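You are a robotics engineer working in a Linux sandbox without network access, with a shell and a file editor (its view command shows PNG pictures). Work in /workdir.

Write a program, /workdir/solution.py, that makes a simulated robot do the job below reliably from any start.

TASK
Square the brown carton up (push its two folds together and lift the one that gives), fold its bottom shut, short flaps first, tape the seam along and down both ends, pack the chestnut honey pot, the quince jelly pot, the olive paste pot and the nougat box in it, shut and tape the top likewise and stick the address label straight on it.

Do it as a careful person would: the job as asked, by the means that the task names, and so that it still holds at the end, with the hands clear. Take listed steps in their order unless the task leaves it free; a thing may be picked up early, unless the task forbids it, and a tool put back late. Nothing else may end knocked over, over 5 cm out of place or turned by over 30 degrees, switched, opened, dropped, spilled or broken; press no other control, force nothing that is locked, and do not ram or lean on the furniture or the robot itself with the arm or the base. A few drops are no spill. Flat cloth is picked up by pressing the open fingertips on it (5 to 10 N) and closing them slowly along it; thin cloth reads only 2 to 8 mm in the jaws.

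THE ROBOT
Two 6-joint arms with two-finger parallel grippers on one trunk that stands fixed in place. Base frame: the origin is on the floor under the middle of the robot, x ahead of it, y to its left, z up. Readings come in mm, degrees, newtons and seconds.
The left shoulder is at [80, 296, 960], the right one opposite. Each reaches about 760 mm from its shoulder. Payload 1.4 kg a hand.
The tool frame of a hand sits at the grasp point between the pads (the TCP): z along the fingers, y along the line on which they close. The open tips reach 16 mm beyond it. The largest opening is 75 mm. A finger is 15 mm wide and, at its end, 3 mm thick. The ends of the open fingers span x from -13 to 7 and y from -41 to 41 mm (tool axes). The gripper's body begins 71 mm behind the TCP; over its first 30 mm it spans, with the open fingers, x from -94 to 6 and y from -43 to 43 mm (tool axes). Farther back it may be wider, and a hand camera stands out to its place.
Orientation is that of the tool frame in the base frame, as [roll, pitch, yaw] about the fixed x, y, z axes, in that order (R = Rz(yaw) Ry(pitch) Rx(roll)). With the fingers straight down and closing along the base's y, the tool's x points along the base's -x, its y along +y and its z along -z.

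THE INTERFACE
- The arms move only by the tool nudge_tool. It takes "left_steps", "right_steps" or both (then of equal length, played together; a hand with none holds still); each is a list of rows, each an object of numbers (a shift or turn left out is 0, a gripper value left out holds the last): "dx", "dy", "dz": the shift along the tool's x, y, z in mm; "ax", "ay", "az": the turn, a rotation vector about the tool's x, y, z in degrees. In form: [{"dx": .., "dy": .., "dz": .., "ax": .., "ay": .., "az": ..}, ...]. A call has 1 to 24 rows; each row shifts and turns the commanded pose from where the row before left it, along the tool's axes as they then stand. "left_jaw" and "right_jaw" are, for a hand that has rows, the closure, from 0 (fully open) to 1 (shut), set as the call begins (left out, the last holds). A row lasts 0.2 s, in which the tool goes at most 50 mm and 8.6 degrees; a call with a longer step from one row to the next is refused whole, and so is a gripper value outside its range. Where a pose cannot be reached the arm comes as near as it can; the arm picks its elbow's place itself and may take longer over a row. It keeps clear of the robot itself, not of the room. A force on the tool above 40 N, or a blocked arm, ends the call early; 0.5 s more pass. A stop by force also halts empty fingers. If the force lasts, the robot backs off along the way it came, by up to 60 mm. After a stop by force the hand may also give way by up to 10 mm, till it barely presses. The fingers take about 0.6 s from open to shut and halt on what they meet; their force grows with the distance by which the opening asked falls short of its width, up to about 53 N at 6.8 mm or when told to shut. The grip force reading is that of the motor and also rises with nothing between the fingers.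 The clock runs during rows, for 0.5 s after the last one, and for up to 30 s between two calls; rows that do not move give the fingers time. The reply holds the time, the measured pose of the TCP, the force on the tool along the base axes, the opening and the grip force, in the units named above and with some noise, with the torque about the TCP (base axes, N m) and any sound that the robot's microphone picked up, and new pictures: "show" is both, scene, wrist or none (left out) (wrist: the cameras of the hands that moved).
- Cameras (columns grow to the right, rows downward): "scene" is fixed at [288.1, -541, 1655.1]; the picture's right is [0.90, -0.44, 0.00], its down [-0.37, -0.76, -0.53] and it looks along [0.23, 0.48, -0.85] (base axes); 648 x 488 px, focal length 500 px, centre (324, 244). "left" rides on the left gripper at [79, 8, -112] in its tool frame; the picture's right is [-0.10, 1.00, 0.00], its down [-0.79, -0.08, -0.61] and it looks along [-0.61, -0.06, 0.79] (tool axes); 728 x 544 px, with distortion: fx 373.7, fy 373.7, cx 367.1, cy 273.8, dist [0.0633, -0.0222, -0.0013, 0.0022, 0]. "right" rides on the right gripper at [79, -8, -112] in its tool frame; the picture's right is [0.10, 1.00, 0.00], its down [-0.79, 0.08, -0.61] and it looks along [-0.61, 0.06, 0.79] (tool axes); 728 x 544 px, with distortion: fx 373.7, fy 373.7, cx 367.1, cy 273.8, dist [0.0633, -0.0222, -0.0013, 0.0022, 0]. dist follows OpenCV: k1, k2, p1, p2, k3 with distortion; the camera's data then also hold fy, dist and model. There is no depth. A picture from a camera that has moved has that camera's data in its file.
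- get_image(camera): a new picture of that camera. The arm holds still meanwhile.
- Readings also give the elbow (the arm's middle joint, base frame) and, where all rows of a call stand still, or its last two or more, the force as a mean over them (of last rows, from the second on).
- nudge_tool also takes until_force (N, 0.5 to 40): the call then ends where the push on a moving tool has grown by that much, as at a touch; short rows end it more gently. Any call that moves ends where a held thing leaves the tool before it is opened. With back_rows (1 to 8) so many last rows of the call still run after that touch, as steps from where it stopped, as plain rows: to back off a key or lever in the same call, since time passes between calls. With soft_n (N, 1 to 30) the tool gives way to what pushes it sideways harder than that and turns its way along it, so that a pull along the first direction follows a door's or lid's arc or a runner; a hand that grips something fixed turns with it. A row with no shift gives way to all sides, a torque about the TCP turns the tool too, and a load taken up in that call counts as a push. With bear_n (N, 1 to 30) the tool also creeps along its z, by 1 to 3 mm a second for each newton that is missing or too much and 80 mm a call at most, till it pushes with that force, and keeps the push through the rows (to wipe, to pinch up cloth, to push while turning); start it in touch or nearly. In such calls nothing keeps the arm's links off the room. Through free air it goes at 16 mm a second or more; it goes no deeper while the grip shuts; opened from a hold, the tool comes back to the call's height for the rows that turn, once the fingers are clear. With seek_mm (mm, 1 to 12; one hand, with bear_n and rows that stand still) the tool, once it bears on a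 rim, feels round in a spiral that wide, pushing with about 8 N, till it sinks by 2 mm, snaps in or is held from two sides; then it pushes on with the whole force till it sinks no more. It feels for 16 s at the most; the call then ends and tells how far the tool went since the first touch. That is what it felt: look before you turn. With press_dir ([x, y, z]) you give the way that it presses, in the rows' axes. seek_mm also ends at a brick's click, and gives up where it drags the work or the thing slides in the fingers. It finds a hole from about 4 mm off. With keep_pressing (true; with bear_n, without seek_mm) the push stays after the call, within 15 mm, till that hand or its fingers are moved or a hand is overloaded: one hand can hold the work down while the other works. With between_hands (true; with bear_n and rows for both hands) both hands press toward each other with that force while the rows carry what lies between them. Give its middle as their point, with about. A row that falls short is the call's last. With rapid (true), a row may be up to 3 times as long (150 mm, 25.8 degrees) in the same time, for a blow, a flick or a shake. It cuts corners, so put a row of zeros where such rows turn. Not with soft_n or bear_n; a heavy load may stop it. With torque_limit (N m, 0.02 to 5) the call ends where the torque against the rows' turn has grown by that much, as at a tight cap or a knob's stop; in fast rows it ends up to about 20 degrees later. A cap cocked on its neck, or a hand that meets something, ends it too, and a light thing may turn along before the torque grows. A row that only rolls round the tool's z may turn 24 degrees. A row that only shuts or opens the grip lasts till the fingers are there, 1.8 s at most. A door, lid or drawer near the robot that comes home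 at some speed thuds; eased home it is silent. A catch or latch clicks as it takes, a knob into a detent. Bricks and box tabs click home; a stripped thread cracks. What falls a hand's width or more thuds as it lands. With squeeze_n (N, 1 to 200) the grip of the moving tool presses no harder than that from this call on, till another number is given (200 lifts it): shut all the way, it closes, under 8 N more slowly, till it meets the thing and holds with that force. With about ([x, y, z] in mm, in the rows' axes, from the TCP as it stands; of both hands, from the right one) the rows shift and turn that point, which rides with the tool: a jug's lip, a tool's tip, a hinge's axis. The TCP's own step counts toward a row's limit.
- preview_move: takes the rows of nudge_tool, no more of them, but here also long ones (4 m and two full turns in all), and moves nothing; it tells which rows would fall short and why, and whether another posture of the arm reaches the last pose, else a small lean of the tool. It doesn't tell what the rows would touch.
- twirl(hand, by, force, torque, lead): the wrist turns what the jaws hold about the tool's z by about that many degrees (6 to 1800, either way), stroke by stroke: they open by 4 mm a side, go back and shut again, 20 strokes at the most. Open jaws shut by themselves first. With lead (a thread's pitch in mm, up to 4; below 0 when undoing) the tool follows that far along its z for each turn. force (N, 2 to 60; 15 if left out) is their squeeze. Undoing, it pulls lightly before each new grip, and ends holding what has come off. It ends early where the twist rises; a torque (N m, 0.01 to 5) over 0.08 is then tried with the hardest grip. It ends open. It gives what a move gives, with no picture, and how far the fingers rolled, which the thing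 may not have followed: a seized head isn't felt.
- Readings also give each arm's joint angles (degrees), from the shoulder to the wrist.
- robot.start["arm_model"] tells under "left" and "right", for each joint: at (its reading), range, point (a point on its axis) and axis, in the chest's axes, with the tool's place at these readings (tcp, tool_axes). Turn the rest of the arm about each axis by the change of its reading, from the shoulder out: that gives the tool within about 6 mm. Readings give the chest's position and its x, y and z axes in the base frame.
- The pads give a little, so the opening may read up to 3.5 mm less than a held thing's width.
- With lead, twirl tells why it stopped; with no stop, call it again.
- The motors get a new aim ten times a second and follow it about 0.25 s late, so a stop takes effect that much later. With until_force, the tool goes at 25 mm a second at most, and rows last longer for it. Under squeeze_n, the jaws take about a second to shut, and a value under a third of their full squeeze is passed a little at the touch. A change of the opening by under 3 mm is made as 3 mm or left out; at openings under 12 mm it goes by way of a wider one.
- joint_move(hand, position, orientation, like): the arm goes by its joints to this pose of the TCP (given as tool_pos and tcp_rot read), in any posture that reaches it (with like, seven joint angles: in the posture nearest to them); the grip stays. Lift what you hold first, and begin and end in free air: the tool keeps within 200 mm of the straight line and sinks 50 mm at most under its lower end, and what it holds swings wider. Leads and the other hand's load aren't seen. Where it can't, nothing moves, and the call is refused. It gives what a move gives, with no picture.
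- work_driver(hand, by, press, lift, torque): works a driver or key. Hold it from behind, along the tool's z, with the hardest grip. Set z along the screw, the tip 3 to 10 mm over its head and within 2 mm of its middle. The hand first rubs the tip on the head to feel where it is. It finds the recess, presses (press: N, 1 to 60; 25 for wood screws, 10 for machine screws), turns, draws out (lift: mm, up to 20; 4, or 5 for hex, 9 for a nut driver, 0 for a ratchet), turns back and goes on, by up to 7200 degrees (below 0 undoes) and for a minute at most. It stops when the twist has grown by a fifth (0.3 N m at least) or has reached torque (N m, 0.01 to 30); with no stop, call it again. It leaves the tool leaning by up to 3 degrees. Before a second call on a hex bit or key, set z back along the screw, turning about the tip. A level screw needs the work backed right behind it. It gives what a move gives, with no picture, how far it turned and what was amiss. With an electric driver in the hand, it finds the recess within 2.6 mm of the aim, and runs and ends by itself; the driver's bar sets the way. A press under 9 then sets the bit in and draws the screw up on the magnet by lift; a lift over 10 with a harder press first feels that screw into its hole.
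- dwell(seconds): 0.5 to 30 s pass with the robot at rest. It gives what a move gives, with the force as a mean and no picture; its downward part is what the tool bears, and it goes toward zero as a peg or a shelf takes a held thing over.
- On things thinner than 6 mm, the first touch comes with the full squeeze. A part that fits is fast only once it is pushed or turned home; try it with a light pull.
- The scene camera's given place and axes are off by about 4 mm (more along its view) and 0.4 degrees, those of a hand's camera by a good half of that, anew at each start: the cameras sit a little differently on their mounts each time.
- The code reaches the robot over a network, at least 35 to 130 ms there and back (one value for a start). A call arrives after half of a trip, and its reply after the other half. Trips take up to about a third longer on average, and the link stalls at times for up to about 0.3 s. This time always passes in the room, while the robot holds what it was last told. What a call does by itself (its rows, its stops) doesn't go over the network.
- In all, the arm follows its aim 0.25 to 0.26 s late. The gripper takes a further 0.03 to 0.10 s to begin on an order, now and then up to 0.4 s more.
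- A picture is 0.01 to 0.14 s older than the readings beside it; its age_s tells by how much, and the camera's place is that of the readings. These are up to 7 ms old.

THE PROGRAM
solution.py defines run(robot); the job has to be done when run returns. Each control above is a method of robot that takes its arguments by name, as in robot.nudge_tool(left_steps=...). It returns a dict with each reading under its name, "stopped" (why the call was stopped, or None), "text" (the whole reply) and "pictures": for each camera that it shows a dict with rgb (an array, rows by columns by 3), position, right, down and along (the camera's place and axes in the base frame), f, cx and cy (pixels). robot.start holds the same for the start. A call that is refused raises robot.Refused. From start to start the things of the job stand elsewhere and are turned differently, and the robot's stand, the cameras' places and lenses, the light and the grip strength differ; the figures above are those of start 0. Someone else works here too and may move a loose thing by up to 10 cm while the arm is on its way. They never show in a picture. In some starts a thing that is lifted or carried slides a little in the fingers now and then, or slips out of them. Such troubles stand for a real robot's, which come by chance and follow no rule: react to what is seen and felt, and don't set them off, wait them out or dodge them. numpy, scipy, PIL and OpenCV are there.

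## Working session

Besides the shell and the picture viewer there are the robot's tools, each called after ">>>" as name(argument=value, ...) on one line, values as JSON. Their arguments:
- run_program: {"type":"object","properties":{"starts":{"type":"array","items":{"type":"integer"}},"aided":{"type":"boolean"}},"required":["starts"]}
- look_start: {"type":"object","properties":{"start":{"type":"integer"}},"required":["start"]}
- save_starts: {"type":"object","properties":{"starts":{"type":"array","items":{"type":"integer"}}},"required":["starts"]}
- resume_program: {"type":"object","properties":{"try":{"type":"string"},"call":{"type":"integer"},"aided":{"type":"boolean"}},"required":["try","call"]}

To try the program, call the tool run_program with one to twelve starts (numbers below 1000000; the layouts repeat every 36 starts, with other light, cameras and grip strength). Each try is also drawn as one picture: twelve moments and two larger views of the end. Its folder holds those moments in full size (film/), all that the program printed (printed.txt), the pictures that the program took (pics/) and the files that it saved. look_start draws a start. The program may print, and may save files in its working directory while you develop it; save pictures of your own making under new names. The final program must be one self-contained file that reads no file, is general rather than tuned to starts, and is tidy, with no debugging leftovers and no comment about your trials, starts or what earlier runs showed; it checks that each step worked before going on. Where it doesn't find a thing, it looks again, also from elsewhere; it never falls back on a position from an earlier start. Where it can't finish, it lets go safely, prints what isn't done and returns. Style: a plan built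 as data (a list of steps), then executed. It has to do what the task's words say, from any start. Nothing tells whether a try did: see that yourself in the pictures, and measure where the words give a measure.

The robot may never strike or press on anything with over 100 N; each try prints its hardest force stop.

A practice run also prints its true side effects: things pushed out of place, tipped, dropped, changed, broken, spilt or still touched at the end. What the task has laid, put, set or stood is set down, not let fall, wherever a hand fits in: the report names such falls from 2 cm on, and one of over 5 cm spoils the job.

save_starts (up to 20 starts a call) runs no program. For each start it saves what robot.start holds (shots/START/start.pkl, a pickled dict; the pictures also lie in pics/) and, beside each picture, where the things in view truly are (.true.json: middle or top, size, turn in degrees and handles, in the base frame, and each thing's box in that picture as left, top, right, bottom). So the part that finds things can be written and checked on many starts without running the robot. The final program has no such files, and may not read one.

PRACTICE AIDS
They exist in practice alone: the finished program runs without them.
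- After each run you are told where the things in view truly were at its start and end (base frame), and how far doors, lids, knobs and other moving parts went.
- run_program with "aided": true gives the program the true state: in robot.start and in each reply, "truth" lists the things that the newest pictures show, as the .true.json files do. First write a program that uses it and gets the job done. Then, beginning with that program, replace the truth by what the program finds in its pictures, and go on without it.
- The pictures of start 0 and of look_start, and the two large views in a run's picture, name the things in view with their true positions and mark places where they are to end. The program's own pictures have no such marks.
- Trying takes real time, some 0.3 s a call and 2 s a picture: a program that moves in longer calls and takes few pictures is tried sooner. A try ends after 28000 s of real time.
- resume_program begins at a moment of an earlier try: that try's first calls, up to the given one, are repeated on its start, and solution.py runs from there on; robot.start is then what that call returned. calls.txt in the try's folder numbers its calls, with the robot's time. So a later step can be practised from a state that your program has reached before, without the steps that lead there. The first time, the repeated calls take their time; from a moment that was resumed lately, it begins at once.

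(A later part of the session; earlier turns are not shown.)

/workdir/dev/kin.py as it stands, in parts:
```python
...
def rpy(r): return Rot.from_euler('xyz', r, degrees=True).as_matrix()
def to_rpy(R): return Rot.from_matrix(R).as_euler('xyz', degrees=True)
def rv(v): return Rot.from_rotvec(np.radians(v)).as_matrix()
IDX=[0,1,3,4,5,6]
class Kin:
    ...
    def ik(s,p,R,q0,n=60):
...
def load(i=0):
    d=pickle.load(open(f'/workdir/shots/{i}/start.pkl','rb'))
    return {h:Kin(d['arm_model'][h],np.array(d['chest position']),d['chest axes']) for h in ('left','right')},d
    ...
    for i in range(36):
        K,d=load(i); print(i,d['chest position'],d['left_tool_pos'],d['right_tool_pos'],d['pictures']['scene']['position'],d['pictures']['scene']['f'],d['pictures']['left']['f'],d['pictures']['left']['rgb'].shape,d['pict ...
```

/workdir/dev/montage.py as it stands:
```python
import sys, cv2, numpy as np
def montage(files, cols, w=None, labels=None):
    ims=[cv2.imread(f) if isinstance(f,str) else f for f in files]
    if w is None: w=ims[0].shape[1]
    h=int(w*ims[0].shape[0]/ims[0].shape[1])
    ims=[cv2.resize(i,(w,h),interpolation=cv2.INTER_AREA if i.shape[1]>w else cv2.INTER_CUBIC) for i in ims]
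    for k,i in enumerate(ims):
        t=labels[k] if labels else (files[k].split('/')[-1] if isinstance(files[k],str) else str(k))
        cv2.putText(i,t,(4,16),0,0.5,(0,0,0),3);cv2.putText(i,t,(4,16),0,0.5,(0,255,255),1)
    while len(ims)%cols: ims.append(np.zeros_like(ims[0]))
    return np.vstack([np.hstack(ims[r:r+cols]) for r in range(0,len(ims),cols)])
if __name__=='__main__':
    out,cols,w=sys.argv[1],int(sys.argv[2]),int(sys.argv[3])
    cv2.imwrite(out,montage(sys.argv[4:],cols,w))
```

```bash
cd /workdir; ls runs/003_start0 runs/003_start0/pics; head -c 5000 runs/003_start0/printed.txt; head -20 runs/003_start0/calls.txt; python3 dev/montage.py v/a.png 3 660 runs/003_start0/pics/*right.png runs/003_start0/pics/*left.png
```

```text
runs/003_start0:
calls.txt
film
film.png
pics
printed.txt
solution.py

runs/003_start0/pics:
000_left.json
000_left.png
000_right.json
000_right.png
000_scene.json
000_scene.png
020_right.json
020_right.png
022_right.json
022_right.png
024_right.json
024_right.png
026_right.json
026_right.png
028_right.json
028_right.png
030_right.json
030_right.png
032_right.json
032_right.png
034_right.json
034_right.png
037_right.json
037_right.png
040_right.json
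040_right.png
042_right.json
042_right.png
046_right.json
046_right.png
049_left.json
049_left.png
051_left.json
051_left.png
053_left.json
053_left.png
054_scene.json
054_scene.png
/workdir/runs/003_start0 solution.py True
['Refused', 'start']
t: 1.2
left_tool_pos: [318.1, 236.5, 1007.9]
left_tcp_rot: [-180.0, 0.5, 179.5]
left_wrist_force: [0.3, -0.1, -0.5]
left_mean force: [-0.46, 0.17, -0.09]
left_ft_torque: [-0.03, -0.02, 0.01]
left_width: 75.0
left_gripper_force: 0.1
left_joint angles: [12.0, 7.8, 0.0, 89.8, 81.9, 90.1, 11.5]
left_elbow: [115.1, 288.1, 1222.1]
right_tool_pos: [268.2, -48.8, 959.0]
right_tcp_rot: [179.3, 0.0, -179.5]
right_wrist_force: [0.4, -0.8, -0.4]
right_mean force: [-0.28, -0.16, -0.1]
right_ft_torque: [0.05, -0.01, -0.01]
right_width: 75.0
right_gripper_force: 0.1
right_joint angles: [44.7, 18.1, 0.0, 88.3, 73.1, 89.5, 44.2]
right_elbow: [133.0, -228.0, 1211.1]
right joints allow a turn about the tool's z of: [70.0, -170.0]
chest position: [0.0, 0.1, 960.0]
chest axes: [[1.0, 0.0, 0.0], [0.0, 1.0, 0.0], [0.0, 0.0, 1.0]]
{'dy': -50} 2.0 [266.7, -100.0, 959.8] [179.9, -0.6, 179.3] [1.8, 2.0, 0.3]
{'dy': -50} 2.8 [267.9, -148.3, 958.8] [179.9, -0.4, 179.1] [1.4, 1.7, 1.2]
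{'dy': 50} 3.5 [265.4, -103.3, 958.7] [179.3, 0.2, -178.2] [-2.2, -0.9, -1.1]
{'dy': 50} 4.3 [266.8, -50.6, 957.3] [178.7, 0.6, -178.3] [-1.5, -2.1, -1.5]
{'dx': -20} 5.2 [285.9, -48.7, 957.1] [178.9, 0.4, 180.0] [-3.1, -1.9, -1.6]
{'dx': 20} 6.1 [264.8, -51.1, 957.4] [179.7, -0.4, -179.0] [3.6, 1.9, 1.4]
{'dz': -20} 6.9 [269.1, -48.2, 975.8] [178.8, 0.4, -179.3] [-0.1, 0.6, -1.7]
{'dz': 20} 7.7 [264.1, -53.5, 959.4] [-179.9, -0.8, -179.3] [2.5, 2.1, 0.7]
{'dz': -2} 8.5 [266.3, -51.6, 959.5] [179.6, -0.3, -179.3] [-0.5, -0.4, -1.3]
{'dz': -2} 9.3 [267.9, -50.0, 961.1] [179.2, 0.0, -179.3] [-3.1, -2.4, -1.0]
{'dz': -2} 10.1 [268.6, -49.1, 963.9] [179.1, 0.2, -179.3] [-1.7, -1.8, -1.9]
{'dz': -2} 10.9 [268.2, -49.0, 966.5] [179.1, 0.2, -179.2] [-0.9, -1.7, -1.3]
{'dz': -2} 11.7 [268.8, -48.4, 968.6] [179.0, 0.3, -179.2] [-2.4, -3.1, -1.5]
{} 12.5 [268.6, -48.6, 968.6] [179.0, 0.2, -179.2] [-1.8, -3.1, -1.8]
t: 12.5
left_tool_pos: [318.2, 236.6, 1007.9]
left_tcp_rot: [-180.0, 0.5, 179.5]
left_wrist_force: [0.4, 0.5, 0.5]
left_mean force: [-0.24, -0.12, -0.2]
left_ft_torque: [-0.03, -0.03, -0.05]
left_width: 75.0
left_gripper_force: 0.0
left_joint angles: [12.0, 7.8, 0.0, 89.8, 81.9, 90.1, 11.5]
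left_elbow: [115.1, 288.1, 1222.1]
right_tool_pos: [268.6, -48.6, 968.6]
right_tcp_rot: [179.0, 0.2, -179.2]
right_wrist_force: [-1.8, -3.1, -1.8]
right_mean force: [-2.61, -2.51, -1.6]
right_ft_torque: [0.04, 0.03, 0.02]
right_width: 75.0
right_gripper_force: 0.1
right_joint angles: [44.7, 17.9, 0.0, 86.4, 74.9, 89.5, 43.9]
right_elbow: [132.2, -228.9, 1210.9]
right joints allow a turn about the tool's z of: [70.0, -170.0]
chest position: [0.0, 0.1, 960.0]
chest axes: [[1.0, 0.0, 0.0], [0.0, 1.0, 0.0], [0.0, 0.0, 1.0]]
right hand would fall short: row 1 (row 1: joint 4 at its end (1 is at the shoulder); short by 480.0 mm and 0.0 degrees; no clear posture reaches the last pose from here)
refused [600, -200, 950] it found no way there; nothing moved
taken
refused [660, -100, 950] it found no way there; nothing moved
refused [660, -280, 950] it found no way there; nothing moved
jm right [620, -200, 850] [180.  25. 180.] -> [614.7, -199.2, 849.2] [179.2, 23.8, 178.4] [10.7, 63.0, 0.0, 39.0, 54.4, 94.2, 11.2] 14.4 None
refused [500, -430, 900] it found no way there; nothing moved
refused [600, -400, 860] it found no way there; nothing moved
refused [650, -420, 860] it found no way there; nothing moved
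refused [600, -380, 820] it found no way there; nothing moved
jm right [480, -380, 820] [-180.    0.   90.] -> [476.6, -381.7, 817.7] [-179.2, 0.8, 93.0] [-16.3, 44.2, 0.0, 80.6, 55.7, 91.0, 70.7] 16.4 None
jm right [480, -480, 900] [180.   0. 180.] -> [494.7, -483.2, 899.3] [-178.6, 3.8, 176.9] [-21.1, 60.2, 0.0, 31.9, 83.8, 90.2, -18.0] 17.8 None
refused [620, -530, 820] it found no way there; nothing moved
jm right [480, -560, 820] [180.   0. -90.] -> [472.8, -558.4, 817.7] [178.4, 0.2, -93.2] [-27.2, 52.6, 0.0, 65.5, 63.5, 90.4, -114.0] 19.4 None
jm right [400, -480, 920] [180.   0. 180.] -> [401.3, -484.6, 918.3] [-179.6, 0.1, -176.7] [-25.2, 35.4, 0.0, 72.1, 72.2, 90.3, -28.5] 20.8 None
jm right [420, -360, 770] [180.   0. -90.] -> [407.5, -360.3, 769.3] [177.4, 0.1, -93.4] [-2.7, 35.1, 0.0, 110.0, 37.5, 89.9, -89.3] 22.0 None
jm right [400, -300, 950] [180.   0. 180.] -> [406.8, -302.3, 946.8] [179.9, 1.2, -176.9] [0.0, 25.4, 0.0, 80.7, 72.7, 89.8, -3.2] 23.4 None
refused [560, 160, 860] it found no way there; nothing moved
refused [600, 240, 860] it found no way there; nothing moved
jm left [420, 60, 860] [-180.    0.   90.] -> [414.9, 62.0, 861.6] [-179.6, -0.3, 93.1] [38.3, 45.6, 0.0, 67.9, 66.9, 89.9, -48.6] 25.0 None
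1 1.2 s nudge_tool
2 2.0 s nudge_tool
3 2.8 s nudge_tool
4 3.5 s nudge_tool
5 4.3 s nudge_tool
6 5.2 s nudge_tool
7 6.1 s nudge_tool
8 6.9 s nudge_tool
9 7.7 s nudge_tool
10 8.5 s nudge_tool
11 9.3 s nudge_tool
12 10.1 s nudge_tool
13 10.9 s nudge_tool
14 11.7 s nudge_tool
15 12.5 s nudge_tool
16 12.5 s preview_move
17 12.7 s get_image
18 12.8 s get_image
19 13.0 s get_image
20 14.4 s joint_move
```

View /workdir/v/a.png

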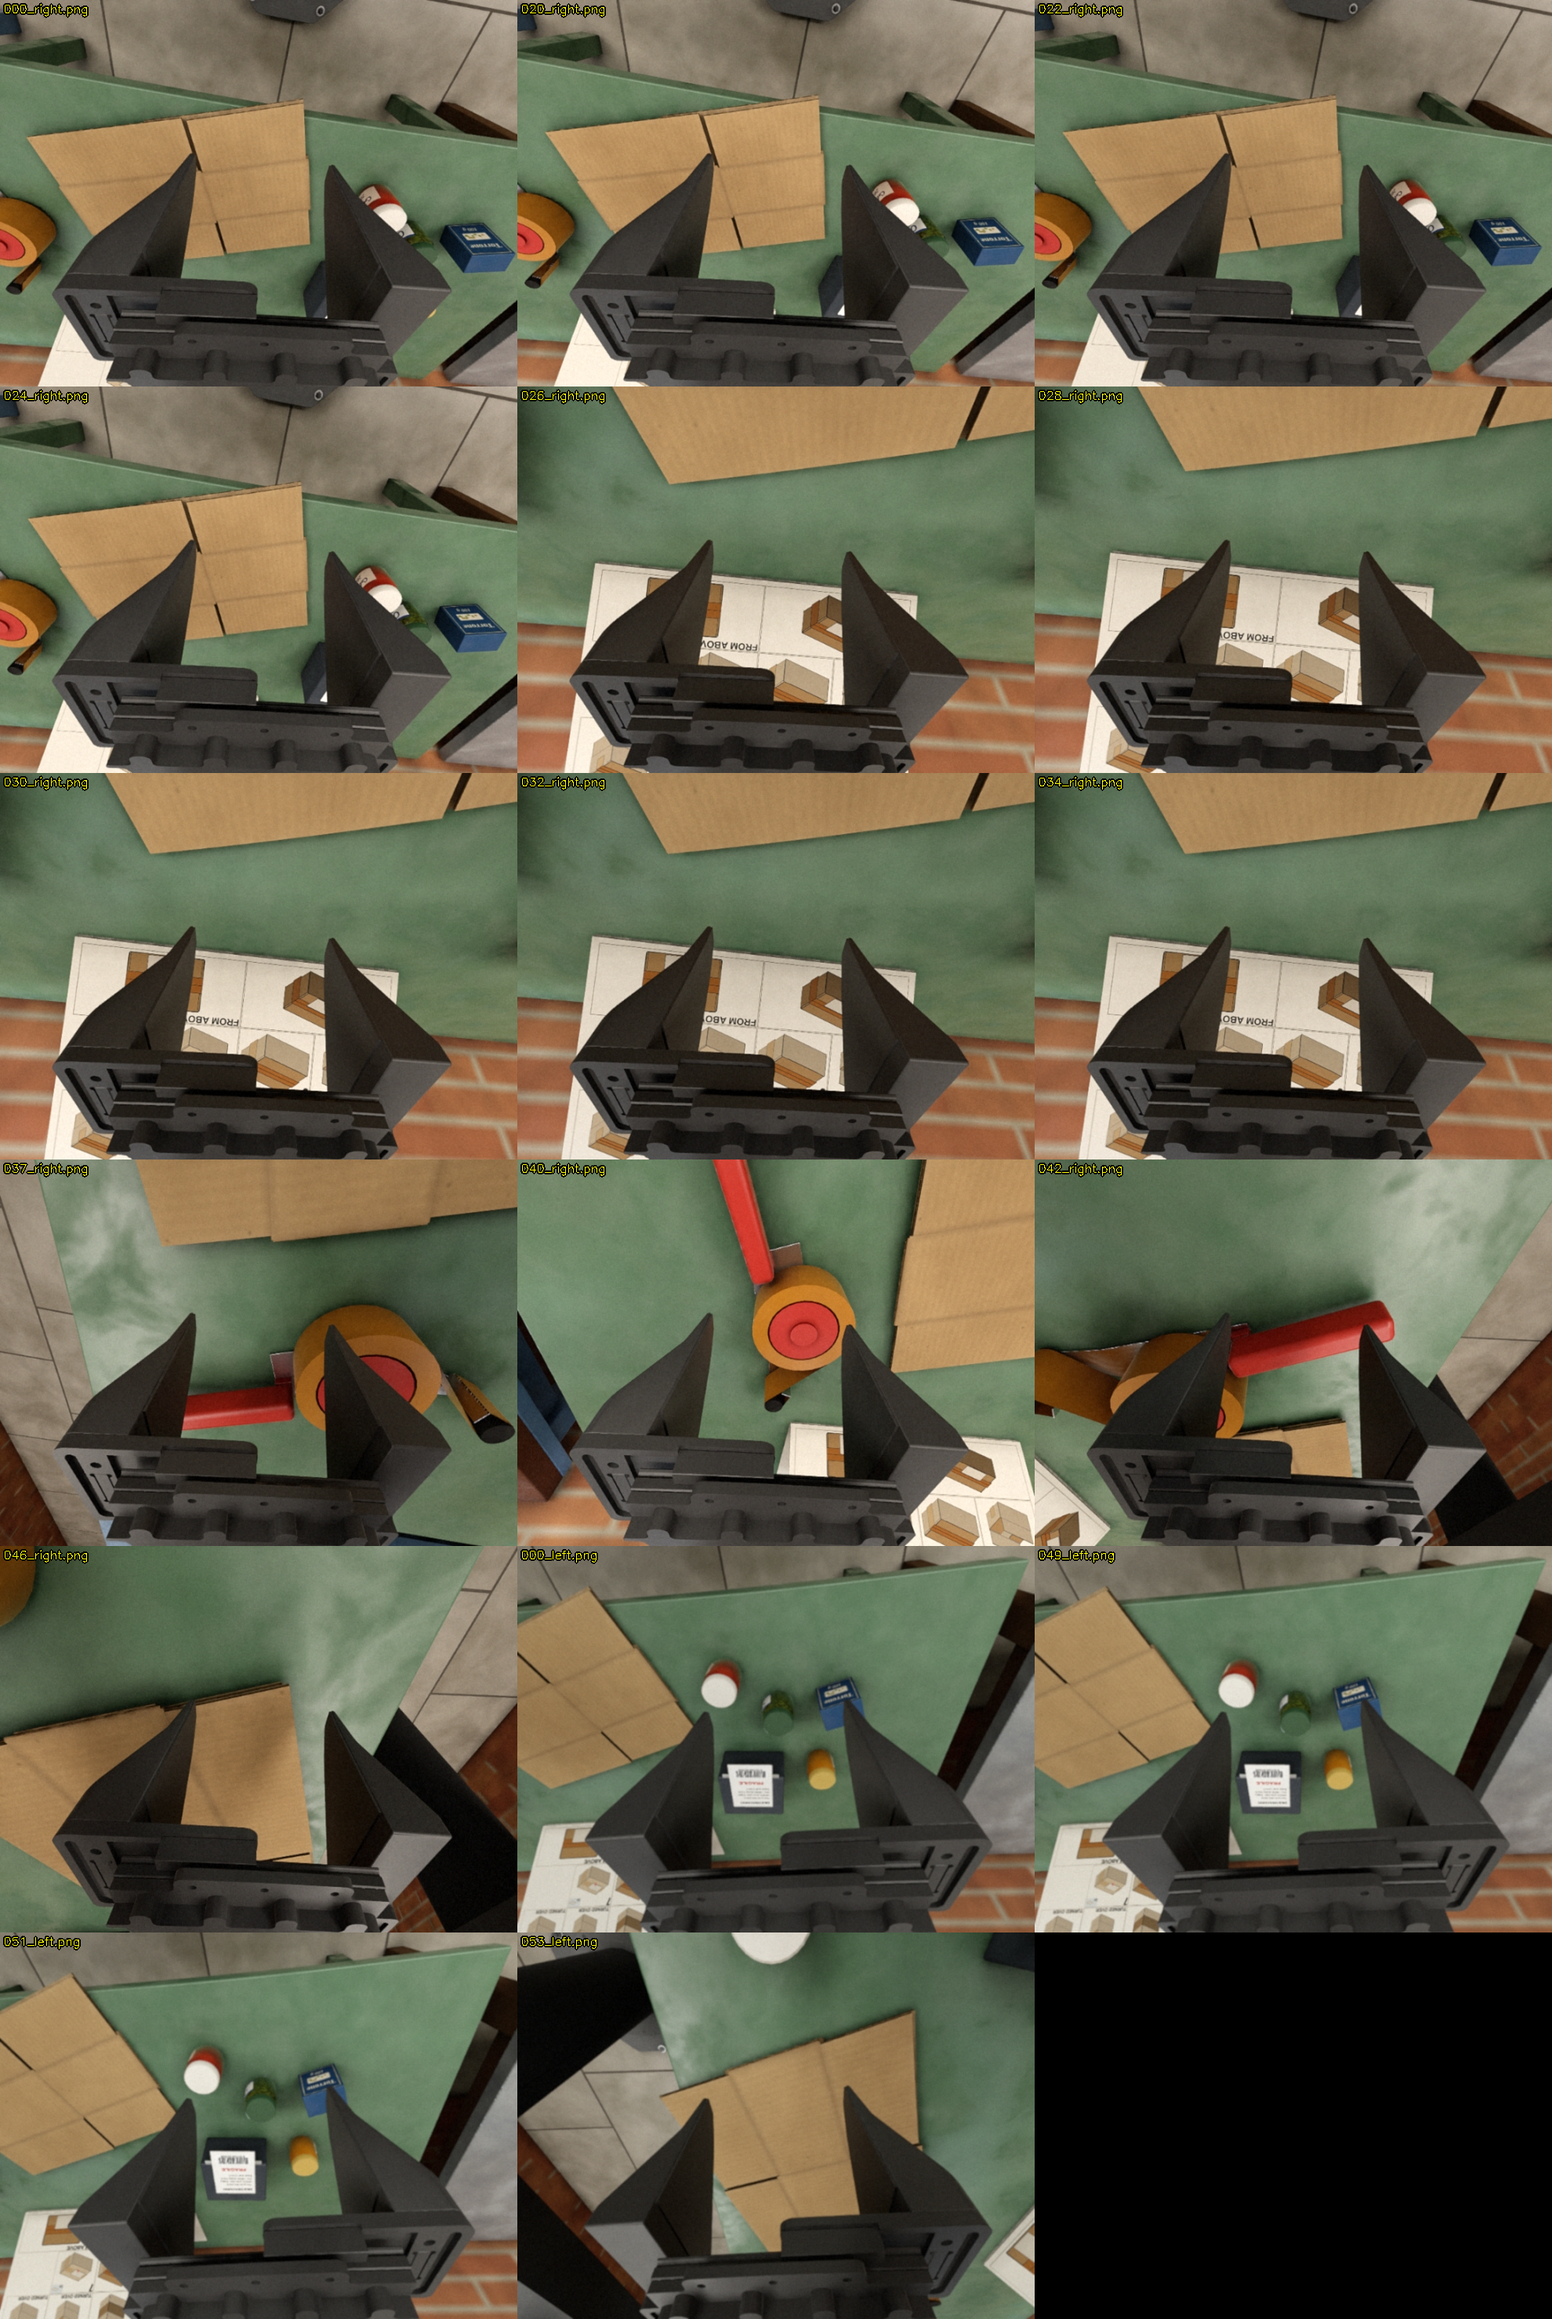

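```bash
cd /workdir; cat > dev/lib.py <<'E'
import numpy as np, sys, json
from scipy.spatial.transform import Rotation as Rot
from kin import *
from cam import *
np.set_printoptions(precision=1,suppress=True,linewidth=200)
DOWN=np.diag([-1.,1,-1])
A=lambda *v: np.array(v if len(v)>1 else v[0],float)
def unit(v): v=np.array(v,float); return v/np.linalg.norm(v)
def frame(z,x=None,y=None):
    z=unit(z)
    if x is not None:
        x=unit(np.array(x)-np.dot(x,z)*z); y=np.cross(z,x)
    else:
        y=unit(np.array(y)-np.dot(y,z)*z); x=np.cross(y,z)
    return np.array([x,y,z]).T
def logR(R): return np.degrees(Rot.from_matrix(R).as_rotvec())
SEEDS=[[a,b,c,d,90,f] for a in (0,) for b,c,d in ((40,80,50),(30,130,-40)) for f in (0,-80,80)]
def reach(K,p,R,q0=None):
    best=None
    for q in ([q0] if q0 is not None else [])+SEEDS:
        q,e=K.ik(p,R,q,40)
        if e<0.5: return q,e
        if best is None or e<best[1]: best=(q,e)
    return best
class Bot:
    def __init__(s,robot):
        s.r=robot; s.K=load(0)[0]; s.last=robot.start; s.cp={}; s.cR={}; s.p={}; s.R={}; s.q={}
        s.upd(robot.start)
        for h in ('left','right'): s.sync(h)
    def sync(s,h): s.cp[h]=s.p[h].copy(); s.cR[h]=s.R[h].copy()
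    def upd(s,r):
        if 'left_tool_pos' not in r: return
        s.last=r
        for h in ('left','right'):
            s.p[h]=A(r[h+'_tool_pos']); s.R[h]=rpy(r[h+'_tcp_rot']); s.q[h]=A(r[h+'_joint angles'])[IDX]
    def rep(s,h,tag=''):
        r=s.last
        print(f"{tag} t{r['t']} {h[0]} p{s.p[h]} e{s.p[h]-s.cp[h]} r{logR(s.R[h]@s.cR[h].T)} F{A(r[h+'_wrist_force'])} w{r[h+'_width']} q{np.round(s.q[h]).astype(int)}", r['stopped'] or '', *[l for l in r['text'].split('\n') if not l.startswith(('left_','right_','t:','chest','left joints','right joints'))][:3])
    def jm(s,h,p,R,like=None):
        q,e=reach(s.K[h],A(p),R,like if like is not None else s.q[h])
        if e>1: print('UNREACH',h,p,e,q); return False
        try:
            r=s.r.joint_move(hand=h,position=[float(v) for v in p],orientation=[float(v) for v in to_rpy(R)],like=[float(v) for v in np.insert(q,2,0)])
        except s.r.Refused as ex: print('refused',p,ex,q); return False
        s.upd(r); s.cp[h]=A(p); s.cR[h]=R; s.rep(h,'jm'); return True
    def path(s,paths,step=30,turn=6,tag='',quiet=False,jaw=None,hold=0,**kw):
        """paths: {hand:[(p,R),...]} of equal length"""
        n=len(next(iter(paths.values()))); poses={h:[] for h in paths}
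        cur={h:(s.cp[h],s.cR[h]) for h in paths}
        for i in range(n):
            tg={h:(A(paths[h][i][0]) if paths[h][i][0] is not None else cur[h][0],paths[h][i][1] if paths[h][i][1] is not None else cur[h][1]) for h in paths}
            m=max(max(np.linalg.norm(tg[h][0]-cur[h][0])/step,np.linalg.norm(logR(cur[h][1].T@tg[h][1]))/turn) for h in paths)
            m=max(1,int(np.ceil(m-1e-6)))
            for h in paths:
                w=logR(cur[h][1].T@tg[h][1])
                poses[h]+=[(cur[h][0]+(tg[h][0]-cur[h][0])*k/m,cur[h][1]@rv(w*k/m)) for k in range(1,m+1)]
            cur=tg
        for h in paths: poses[h]+=[poses[h][-1]]*hold
        N=len(next(iter(poses.values())))
        for a in range(0,N,24):
            args=dict(kw)
            for h in paths:
                rows=[];p,R=s.cp[h],s.cR[h]
                for p2,R2 in poses[h][a:a+24]:
                    v=np.r_[R.T@(p2-p),logR(R.T@R2)]
                    rows.append({k:round(float(x),4) for k,x in zip(('dx','dy','dz','ax','ay','az'),v)}); p,R=p2,R2
                args[h+'_steps']=rows; s.cp[h],s.cR[h]=p,R
                if jaw and h in jaw: args[h+'_jaw']=jaw[h]
            r=s.r.nudge_tool(**args); s.upd(r)
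            if r['stopped'] or a+24>=N:
                if not quiet or r['stopped']:
                    for h in paths: s.rep(h,tag)
            if r['stopped']:
                for h in paths: s.sync(h)
                break
        return r
    def go(s,h,p=None,R=None,jaw=None,**kw): return s.path({h:[(p,R)]},jaw=None if jaw is None else {h:jaw},**kw)
    def by(s,h,d,**kw): return s.go(h,s.cp[h]+A(d),**kw)
    def pic(s,c):
        r=s.r.get_image(camera=c); s.truth=r.get('truth'); return r['pictures'][c]
    def aim(s,h,target,eye_dir,dist,up,px=(367,150)):
        """pose so that target is at pixel px, seen from direction eye_dir"""
        a=unit([-0.61,0.06 if h=='right' else -0.06,0.79]); dn=A(-0.79,0.08 if h=='right' else -0.08,-0.61)
        d=unit(a+dn*(px[1]-274)/374); o=A(79,-8 if h=='right' else 8,-112)
        R=frame(eye_dir,x=up)@frame(d,x=[1,0,0]).T
        return A(target)-unit(eye_dir)*dist-R@o,R
E
cat > solution.py <<'E'
import sys; sys.path.insert(0,'/workdir/dev')
from lib import *
def run(robot):
    b=Bot(robot); h='right'
    b.jm('left',[250,400,980],DOWN)
    for tg,ds in (([860,-200,870],400),([880,-120,920],270),([880,-290,920],270),([850,-150,830],250),([850,-280,830],250)):
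        b.jm(h,*b.aim(h,tg,[.85,0.1,-.5],ds,[0,0,-1],(367,130))) and b.pic(h)
    b.jm(h,[400,-300,950],DOWN)
    for tg,d,ds,up in (([560,-445,760],[0,0,-1],330,[-1,0,0]),([650,-420,760],[.3,0,-1],230,[-1,0,0]),([650,-420,750],[.3,-.7,-.7],230,[0,0,-1]),([650,-430,750],[.4,.6,-.7],230,[0,0,-1]),([480,-470,750],[0.2,-.8,-.6],260,[0,0,-1]),([480,-470,750],[1,-.2,-.6],300,[0,0,-1])):
        b.jm(h,*b.aim(h,tg,d,ds,up,(367,130))) and b.pic(h)
    b.jm(h,[300,-300,950],DOWN)
    h='left'
    for tg,d,ds,up in (([600,160,790],[.3,0,-1],250,[-1,0,0]),([600,160,790],[1,-.2,-.3],300,[0,0,-1]),([590,160,790],[.4,-1,-.5],270,[0,0,-1])):
        b.jm(h,*b.aim(h,tg,d,ds,up,(367,130))) and b.pic(h)
E
```

```text
(no output)
```

>>> run_program(starts=[0], aided=true)

```text
start 0: the program ran to its end; ended at 10 s after 11 calls; force stops 0; side effects: none; picture: runs/004_start0/film.png
truly, at the start (base frame, mm): brown carton middle [441.0, -71.0, 722.0], turned -73.0 degrees; chestnut honey pot middle [611.0, 291.0, 753.0], turned 149.0 degrees; brown carton inside top [398.0, -84.0, 803.0], turned -73.0 degrees; quince jelly pot middle [414.0, 142.0, 753.0], turned -2.0 degrees; olive paste pot middle [475.0, 221.0, 753.0], turned -7.0 degrees; nougat box middle [464.0, 318.0, 755.0], turned 105.0 degrees; address label middle [606.0, 160.0, 795.0], turned -95.0 degrees; brown carton left bottom flap middle [348.0, -68.0, 728.0], turned to 0.0 degrees (shut 90.0, open 0.0); brown carton front bottom flap middle [353.0, -98.0, 722.0], turned to 0.0 degrees (shut 90.0, open 0.0); brown carton left wall middle [432.0, -42.0, 728.0], turned to 2.0 degrees (shut 90.0, open 0.0); brown carton back bottom flap middle [400.0, -251.0, 731.0], turned to 0.0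 degrees (shut 90.0, open 0.0); brown carton left top flap middle [515.0, -17.0, 728.0], turned to 0.0 degrees (shut 90.0, open 0.0); brown carton front top flap middle [528.0, -45.0, 722.0], turned to 0.0 degrees (shut 90.0, open 0.0); brown carton back wall middle [487.0, -224.0, 731.0], turned to 178.0 degrees (shut 90.0, open 0.0); brown carton back top flap middle [575.0, -197.0, 731.0], turned to 0.0 degrees (shut 90.0, open 0.0); label feeder middle [632.0, 158.0, 757.0], turned -95.0 degrees
truly, at the end (base frame, mm): brown carton middle [441.0, -71.0, 722.0], turned -73.0 degrees; chestnut honey pot middle [611.0, 291.0, 753.0], turned 149.0 degrees; brown carton inside top [398.0, -84.0, 803.0], turned -73.0 degrees; quince jelly pot middle [414.0, 142.0, 753.0], turned -2.0 degrees; olive paste pot middle [475.0, 221.0, 753.0], turned -7.0 degrees; nougat box middle [464.0, 318.0, 755.0], turned 105.0 degrees; address label middle [606.0, 160.0, 795.0], turned -95.0 degrees; label feeder middle [632.0, 158.0, 757.0], turned -95.0 degrees; brown carton back bottom flap middle [400.0, -251.0, 731.0], turned to 0.0 degrees (shut 90.0, open 0.0); brown carton back wall middle [487.0, -224.0, 731.0], turned to 178.0 degrees (shut 90.0, open 0.0); brown carton front bottom flap middle [353.0, -98.0, 722.0], turned to 0.0 degrees (shut 90.0, open 0.0); brown carton left bottom flap middle [348.0, -68.0, 728.0], turned to 0.0 degrees (shut 90.0, open 0.0); brown carton left top flap middle [515.0, -17.0, 728.0], turned to 0.0 degrees (shut 90.0, open 0.0); brown carton front top flap middle [528.0, -45.0, 722.0], turned to 0.0 degrees (shut 90.0, open 0.0); red tape gun middle [535.0, -455.0, 749.0], turned 22.0 degrees; brown carton left wall middle [432.0,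 -42.0, 728.0], turned to 2.0 degrees (shut 90.0, open 0.0)
truly, parts that move: brown carton left bottom flap turns from 90 (shut) to 0 (open) degrees: 0 at the start, 0 to 0 on the way, 0 at the end; brown carton front bottom flap turns from 90 (shut) to 0 (open) degrees: 0 at the start, 0 to 0 on the way, 0 at the end; brown carton left wall turns from 90 (shut) to 0 (open) degrees: 2 at the start, 2 to 2 on the way, 2 at the end; brown carton back bottom flap turns from 90 (shut) to 0 (open) degrees: 0 at the start, 0 to 0 on the way, 0 at the end; brown carton left top flap turns from 90 (shut) to 0 (open) degrees: 0 at the start, 0 to 0 on the way, 0 at the end; brown carton front top flap turns from 90 (shut) to 0 (open) degrees: 0 at the start, 0 to 0 on the way, 0 at the end; brown carton back wall turns from 90 (shut) to 0 (open) degrees: 178 at the start, 178 to 178 on the way, 178 at the end; brown carton back top flap turns from 90 (shut) to 0 (open) degrees: 0 at the start, 0 to 0 on the way, 0 at the end
jm t1.2 l p[247.8 398.  980.6] e[-2.2 -2.   0.6] r[0.1 0.9 1.9] F[1.6 0.5 1.3] w75.0 q[-23  -4 108  76  90 -21] 
UNREACH right [ 649.8 -219.9 1043.8] 11.305847449347203 [ 8.4 50.7 26.3 58.8 92.8  1.2]
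UNREACH right [ 781.3 -126.8 1028.3] 107.06573930330151 [14.8 68.4  8.3 52.  96.8  5.1]
UNREACH right [ 781.3 -296.8 1028.3] 91.98604834120717 [-0.1 70.6  2.  57.5 87.1 -4.3]
UNREACH right [ 768.5 -154.8  928.2] 60.04463803392672 [12.6 74.8 12.7 41.  95.3  3.7]
UNREACH right [ 768.5 -284.8  928.2] 49.51648869163702 [ 1.  74.2 12.7 43.1 87.8 -4. ]
jm t2.7 r p[ 401.3 -298.2  950.4] e[1.3 1.8 0.4] r[-0.1 -0.8 -1.9] F[-5.   0.4 -1.5] w75.0 q[ 0 25 81 73 90  2] 
UNREACH right [ 603.6 -440.2  959.9] 124.66022221325527 [-11.3  73.4   2.   88.   96.9 -14.2]
UNREACH right [ 663.1 -415.2  868.2] 106.30982065975121 [ -9.6  69.1  27.2  74.1  91.5 -10.1]
UNREACH right [ 637.1 -377.6  849.7] 18.29212114086477 [ -3.3  67.9  31.1  64.1 117.9  59.4]
UNREACH right [ 623.1 -461.7  850.9] 26.42022739891269 [-19.9  67.8  30.8  67.5  62.3 -72. ]
jm t4.2 r p[ 456.9 -386.   860.8] e[-8.5  5.8 -0.9] r[2.  3.5 3.1] F[-0.7 -0.6  1.3] w75.0 q[ -4  29  97  44 124  66] 
jm t5.5 r p[ 349.2 -440.3  867.5] e[-9.8  0.6 -6.3] r[ 1.9  2.8 -4. ] F[ 2.8 -1.  -0.2] w75.0 q[-29  -6 144   3  82 -10] 
jm t6.8 r p[ 314.  -297.7  947.2] e[14.   2.3 -2.8] r[ 1.1 -3.8  0.8] F[-3.2 -1.1 -0.6] w75.0 q[  0   3 109  65  89  -1] 
UNREACH left [607.3 155.2 917.4] 72.66403968162525 [14.2 75.9  2.  88.  91.6 14.3]
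jm t8.3 l p[442.1 187.2 871.6] e[-9.2  2.4 -8.2] r[ 1.7  3.3 -1.4] F[ 0.5 -0.1  2.6] w75.0 q[ 19   6 140 -20  97   3] 
jm t9.8 l p[552.4 264.9 888.7] e[7.2 5.9 0.2] r[ 1.6 -0.9  2.2] F[-5.3 -1.8 -0.4] w75.0 q[ -6  37  82  39  47 -63]
```

```bash
cd /workdir; cat >> dev/lib.py <<'E'
    def view(s,h,target,eye_dir,dist,px=(367,130),zmin=830):
        from scipy.optimize import least_squares
        K=s.K[h]; sg=1 if h=='right' else -1
        a=unit([-0.61,0.06*sg,0.79]); dn=A(-0.79,0.08*sg,-0.61); d=unit(a+dn*(px[1]-274)/374); o=A(79,-8*sg,-112)
        def f(q):
            p,R=K.fk(q); e=p+R@o; v=A(target)-e; L=np.linalg.norm(v)
            return np.r_[1000*(R@d-v/L),100*(v/L-unit(eye_dir)),0.5*(L-dist),3*max(0,zmin-p[2]),3*max(0,zmin-e[2]),0.05*q[5]]
        best=min((least_squares(f,q0,bounds=(K.rng[:,0]+4,K.rng[:,1]-4)) for q0 in SEEDS),key=lambda r:r.cost)
        p,R=K.fk(best.x)
        if s.jm(h,p,R,like=best.x): return s.pic(h)
E
cat > solution.py <<'E'
import sys; sys.path.insert(0,'/workdir/dev')
from lib import *
def run(robot):
    b=Bot(robot); h='right'
    b.jm('left',[250,400,980],DOWN)
    for tg,ds in (([880,-110,920],270),([880,-290,920],270),([830,-130,810],250),([830,-290,810],250)):
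        b.view(h,tg,[.85,0.1,-.4],ds,zmin=860)
    b.jm(h,[400,-300,950],DOWN)
    for tg,d,ds in (([560,-445,760],[0,0,-1],330),([650,-420,760],[.3,0,-1],230),([650,-420,750],[.3,-.7,-.7],230),([650,-430,750],[.4,.6,-.7],230)):
        b.view(h,tg,d,ds)
E
```

```text
(no output)
```

>>> run_program(starts=[0])

```text
start 0: the program ran to its end; ended at 18 s after 18 calls; force stops 0; side effects: none; picture: runs/005_start0/film.png
truly, at the start (base frame, mm): brown carton middle [441.0, -71.0, 722.0], turned -73.0 degrees; chestnut honey pot middle [611.0, 291.0, 753.0], turned 149.0 degrees; brown carton inside top [398.0, -84.0, 803.0], turned -73.0 degrees; quince jelly pot middle [414.0, 142.0, 753.0], turned -2.0 degrees; olive paste pot middle [475.0, 221.0, 753.0], turned -7.0 degrees; nougat box middle [464.0, 318.0, 755.0], turned 105.0 degrees; address label middle [606.0, 160.0, 795.0], turned -95.0 degrees; brown carton left bottom flap middle [348.0, -68.0, 728.0], turned to 0.0 degrees (shut 90.0, open 0.0); brown carton front bottom flap middle [353.0, -98.0, 722.0], turned to 0.0 degrees (shut 90.0, open 0.0); brown carton left wall middle [432.0, -42.0, 728.0], turned to 2.0 degrees (shut 90.0, open 0.0); brown carton back bottom flap middle [400.0, -251.0, 731.0], turned to 0.0 degrees (shut 90.0, open 0.0); brown carton left top flap middle [515.0, -17.0, 728.0], turned to 0.0 degrees (shut 90.0, open 0.0); brown carton front top flap middle [528.0, -45.0, 722.0], turned to 0.0 degrees (shut 90.0, open 0.0); brown carton back wall middle [487.0, -224.0, 731.0], turned to 178.0 degrees (shut 90.0, open 0.0); brown carton back top flap middle [575.0, -197.0, 731.0], turned to 0.0 degrees (shut 90.0, open 0.0); label feeder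 middle [632.0, 158.0, 757.0], turned -95.0 degrees
truly, at the end (base frame, mm): brown carton middle [441.0, -71.0, 722.0], turned -73.0 degrees; chestnut honey pot middle [611.0, 291.0, 753.0], turned 149.0 degrees; brown carton inside top [398.0, -84.0, 803.0], turned -73.0 degrees; quince jelly pot middle [414.0, 142.0, 753.0], turned -2.0 degrees; olive paste pot middle [475.0, 221.0, 753.0], turned -7.0 degrees; nougat box middle [464.0, 318.0, 755.0], turned 105.0 degrees; address label middle [606.0, 160.0, 795.0], turned -95.0 degrees; red tape gun middle [535.0, -455.0, 749.0], turned 22.0 degrees; brown carton right top flap middle [580.0, -227.0, 725.0], turned to -0.0 degrees (shut 90.0, open 0.0); brown carton right wall middle [496.0, -253.0, 725.0], turned to 2.0 degrees (shut 90.0, open 0.0); brown carton back top flap middle [575.0, -197.0, 731.0], turned to 0.0 degrees (shut 90.0, open 0.0); brown carton back wall middle [487.0, -224.0, 731.0], turned to 178.0 degrees (shut 90.0, open 0.0); brown carton right bottom flap middle [413.0, -278.0, 725.0], turned to -0.0 degrees (shut 90.0, open 0.0); brown carton back bottom flap middle [400.0, -251.0, 731.0], turned to 0.0 degrees (shut 90.0, open 0.0); leaflet middle [882.0, -194.0, 853.0], turned -90.0 degrees; brown carton front top flap middle [528.0, -45.0, 722.0], turned to 0.0 degrees (shut 90.0, open 0.0)
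truly, parts that move: brown carton left bottom flap turns from 90 (shut) to 0 (open) degrees: 0 at the start, 0 to 0 on the way, 0 at the end; brown carton front bottom flap turns from 90 (shut) to 0 (open) degrees: 0 at the start, 0 to 0 on the way, 0 at the end; brown carton left wall turns from 90 (shut) to 0 (open) degrees: 2 at the start, 2 to 2 on the way, 2 at the end; brown carton back bottom flap turns from 90 (shut) to 0 (open) degrees: 0 at the start, 0 to 0 on the way, 0 at the end; brown carton left top flap turns from 90 (shut) to 0 (open) degrees: 0 at the start, 0 to 0 on the way, 0 at the end; brown carton front top flap turns from 90 (shut) to 0 (open) degrees: 0 at the start, 0 to 0 on the way, 0 at the end; brown carton back wall turns from 90 (shut) to 0 (open) degrees: 178 at the start, 178 to 178 on the way, 178 at the end; brown carton back top flap turns from 90 (shut) to 0 (open) degrees: 0 at the start, 0 to 0 on the way, 0 at the end
jm t1.2 l p[248.  397.5 980.8] e[-2.  -2.5  0.8] r[0.1 0.9 1.7] F[1.6 0.4 1.4] w75.0 q[-23  -4 108  76  90 -21] 
jm t3.1 r p[ 759.6 -169.9  979.6] e[-2.  -2.6 -6. ] r[-1.8  1.1 -0.4] F[-2.7  0.   1.3] w75.0 q[ 3 74 16 30 72 83] 
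jm t5.1 r p[ 755.6 -255.6  986.1] e[ 1.5  7.  -4.5] r[ 3.3 -0.7  0. ] F[-0.4  0.2 -2.3] w75.0 q[ 11  72  16  33 108 -61] 
jm t6.9 r p[ 737.8 -173.3  884.5] e[-1.4 -4.9 -7.1] r[-3.3 -0.2  0.8] F[ 2.9  0.7 -1.5] w75.0 q[ 6 76 20 33 80 40] 
jm t8.5 r p[ 739.9 -274.1  898.1] e[3.1 9.6 0.8] r[ 3.5 -1.  -0.9] F[-1.2 -0.2  0.3] w75.0 q[  4  76  15  38  93 -15] 
jm t10.1 r p[ 404.6 -301.5  949.8] e[ 4.6 -1.5 -0.2] r[-0.6 -0.8  0.9] F[3.2 1.3 1.4] w75.0 q[ 0 25 80 74 91 -1] 
jm t11.7 r p[ 551.5 -399.4  959.8] e[1.6 2.4 0.2] r[ 1.3 -2.1 -3. ] F[-4.5  0.6 -1.4] w75.0 q[ -2  50  42  83 105 -95] 
jm t13.3 r p[ 622.8 -375.   857.9] e[-4.   1.5  0.5] r[0.3 1.8 1.9] F[-2.9  0.2  0.9] w75.0 q[  1  75  18  74 106 -76] 
jm t15.5 r p[ 625.  -379.2  846.4] e[-4.8  1.6 -3.4] r[0.1 1.9 2.8] F[-1.4 -0.7 -1.2] w75.0 q[ -4  72  22  70 116  65] 
jm t17.8 r p[ 613.5 -461.7  850.9] e[-0.3 -4.4  1.7] r[-0.8  0.6 -2.9] F[-0.3 -0.4  1.2] w75.0 q[-20  73  19  73  64 -81]
```

```bash
cd /workdir; f=(runs/005_start0/pics/*right.png); echo ${f[@]}; python3 dev/montage.py v/a.png 2 728 ${f[@]:1:4};python3 dev/montage.py v/b.png 2 728 ${f[@]:5:4}; grep -o '{"name": "\(red tape\|leaflet\)[^}]*}' -rh shots/*/pics/*.true.json | head -3
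```

```text
runs/005_start0/pics/000_right.png runs/005_start0/pics/003_right.png runs/005_start0/pics/006_right.png runs/005_start0/pics/008_right.png runs/005_start0/pics/010_right.png runs/005_start0/pics/014_right.png runs/005_start0/pics/016_right.png runs/005_start0/pics/018_right.png runs/005_start0/pics/021_right.png
```

View /workdir/v/a.png

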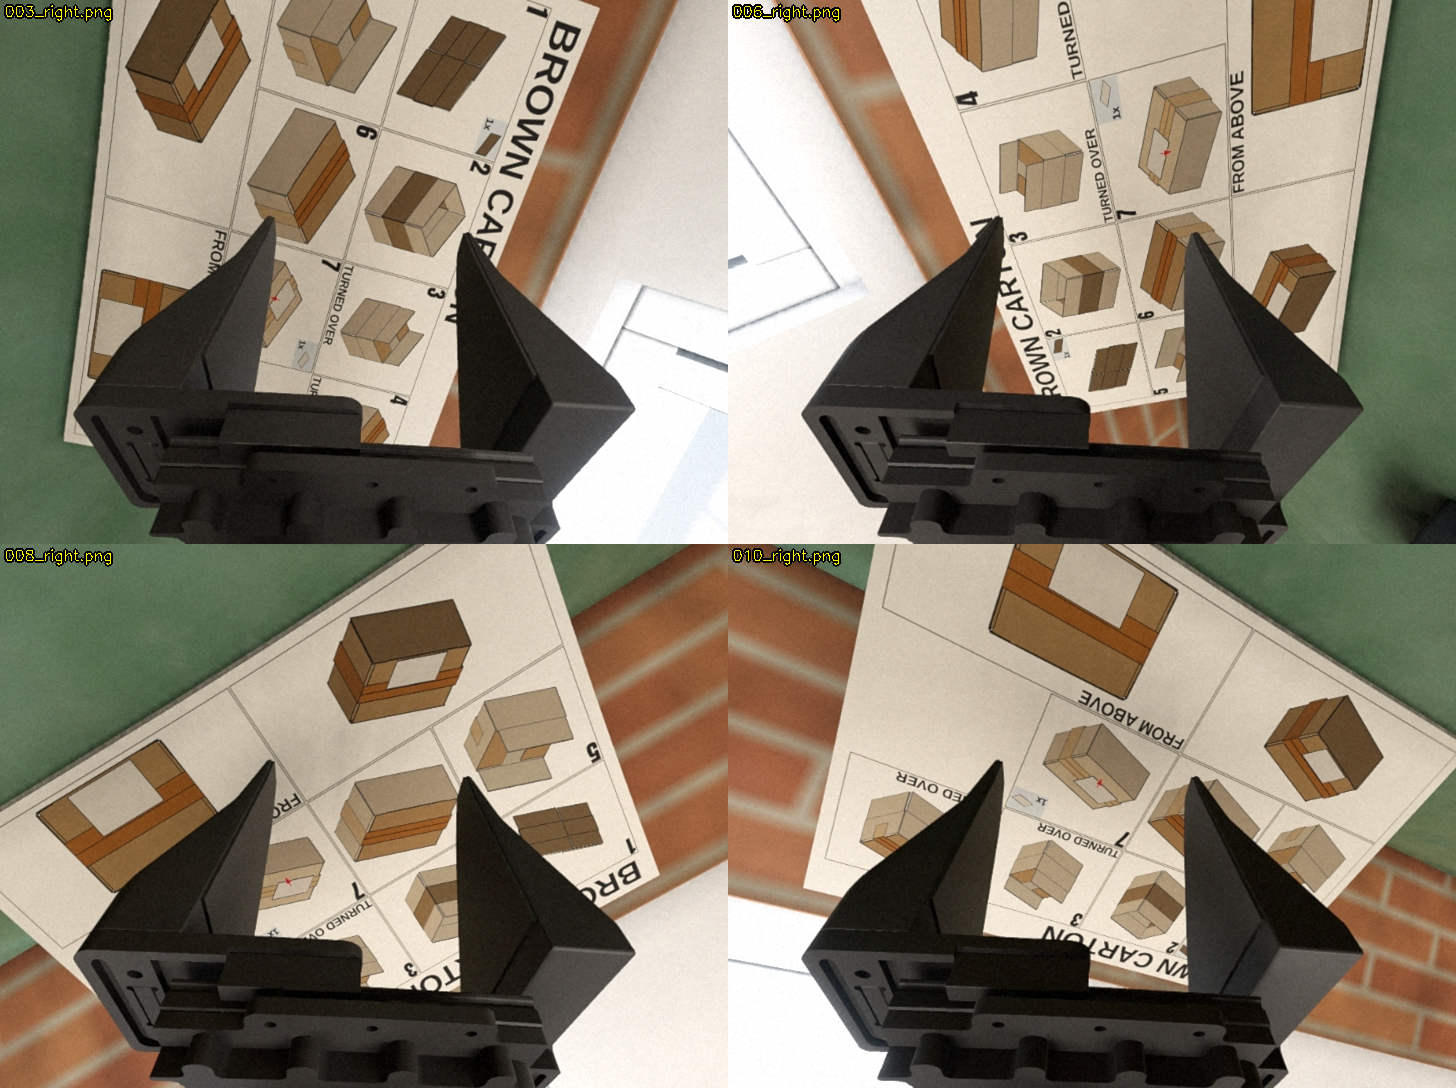

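View /workdir/v/b.png

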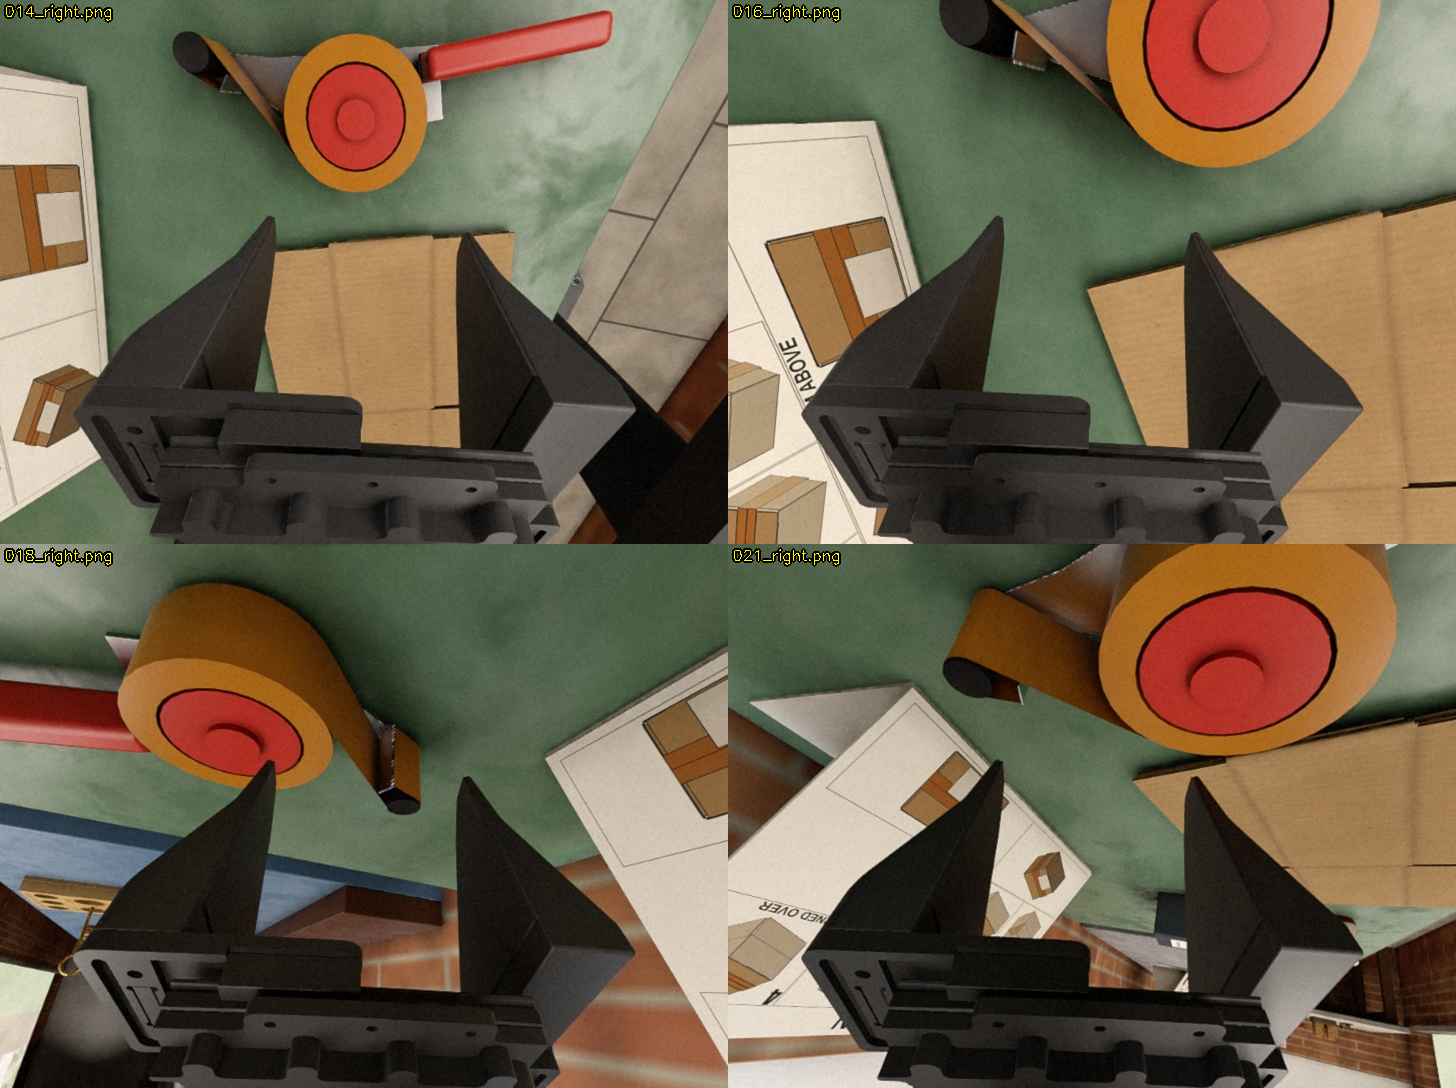

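```bash
cd /workdir; cat > dev/crop.py <<'E'
import sys,cv2,numpy as np
sys.path.insert(0,'/workdir/dev')
from montage import montage
def crop(f,x0,y0,w,h,s,grid=20):
    im=cv2.imread(f); im=cv2.copyMakeBorder(im,0,600,0,600,0)[y0:y0+h,x0:x0+w]
    im=cv2.resize(im,None,fx=s,fy=s,interpolation=cv2.INTER_CUBIC)
    im=(255*(im/255.)**0.75).astype(np.uint8)
    for x in range((x0//grid+1)*grid,x0+w,grid):
        X=int((x-x0+.5)*s); cv2.line(im,(X,0),(X,6),(0,255,255)); cv2.putText(im,str(x),(X-12,17),0,0.35,(0,255,255))
    for y in range((y0//grid+1)*grid,y0+h,grid):
        Y=int((y-y0+.5)*s); cv2.line(im,(0,Y),(6,Y),(0,255,255)); cv2.putText(im,str(y),(8,Y+4),0,0.35,(0,255,255))
    return im
if __name__=='__main__':
    out,cols,w,h,s=sys.argv[1],*map(int,sys.argv[2:5]),float(sys.argv[5]); ims=[]
    for a in sys.argv[6:]:
        f,x,y=a.split(','); ims.append(crop(f,int(x),int(y),w,h,s,20 if s>=2 else 50))
    cv2.imwrite(out,montage(ims,cols,labels=['']*len(ims)))
E
P=runs/005_start0/pics; python3 dev/crop.py v/a.png 3 150 130 4 $P/014_right.png,160,10 $P/016_right.png,200,0 $P/018_right.png,310,150 $P/021_right.png,200,40 runs/003_start0/pics/037_right.png,578,280 runs/003_start0/pics/040_right.png,310,250
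```

```text
(no output)
```

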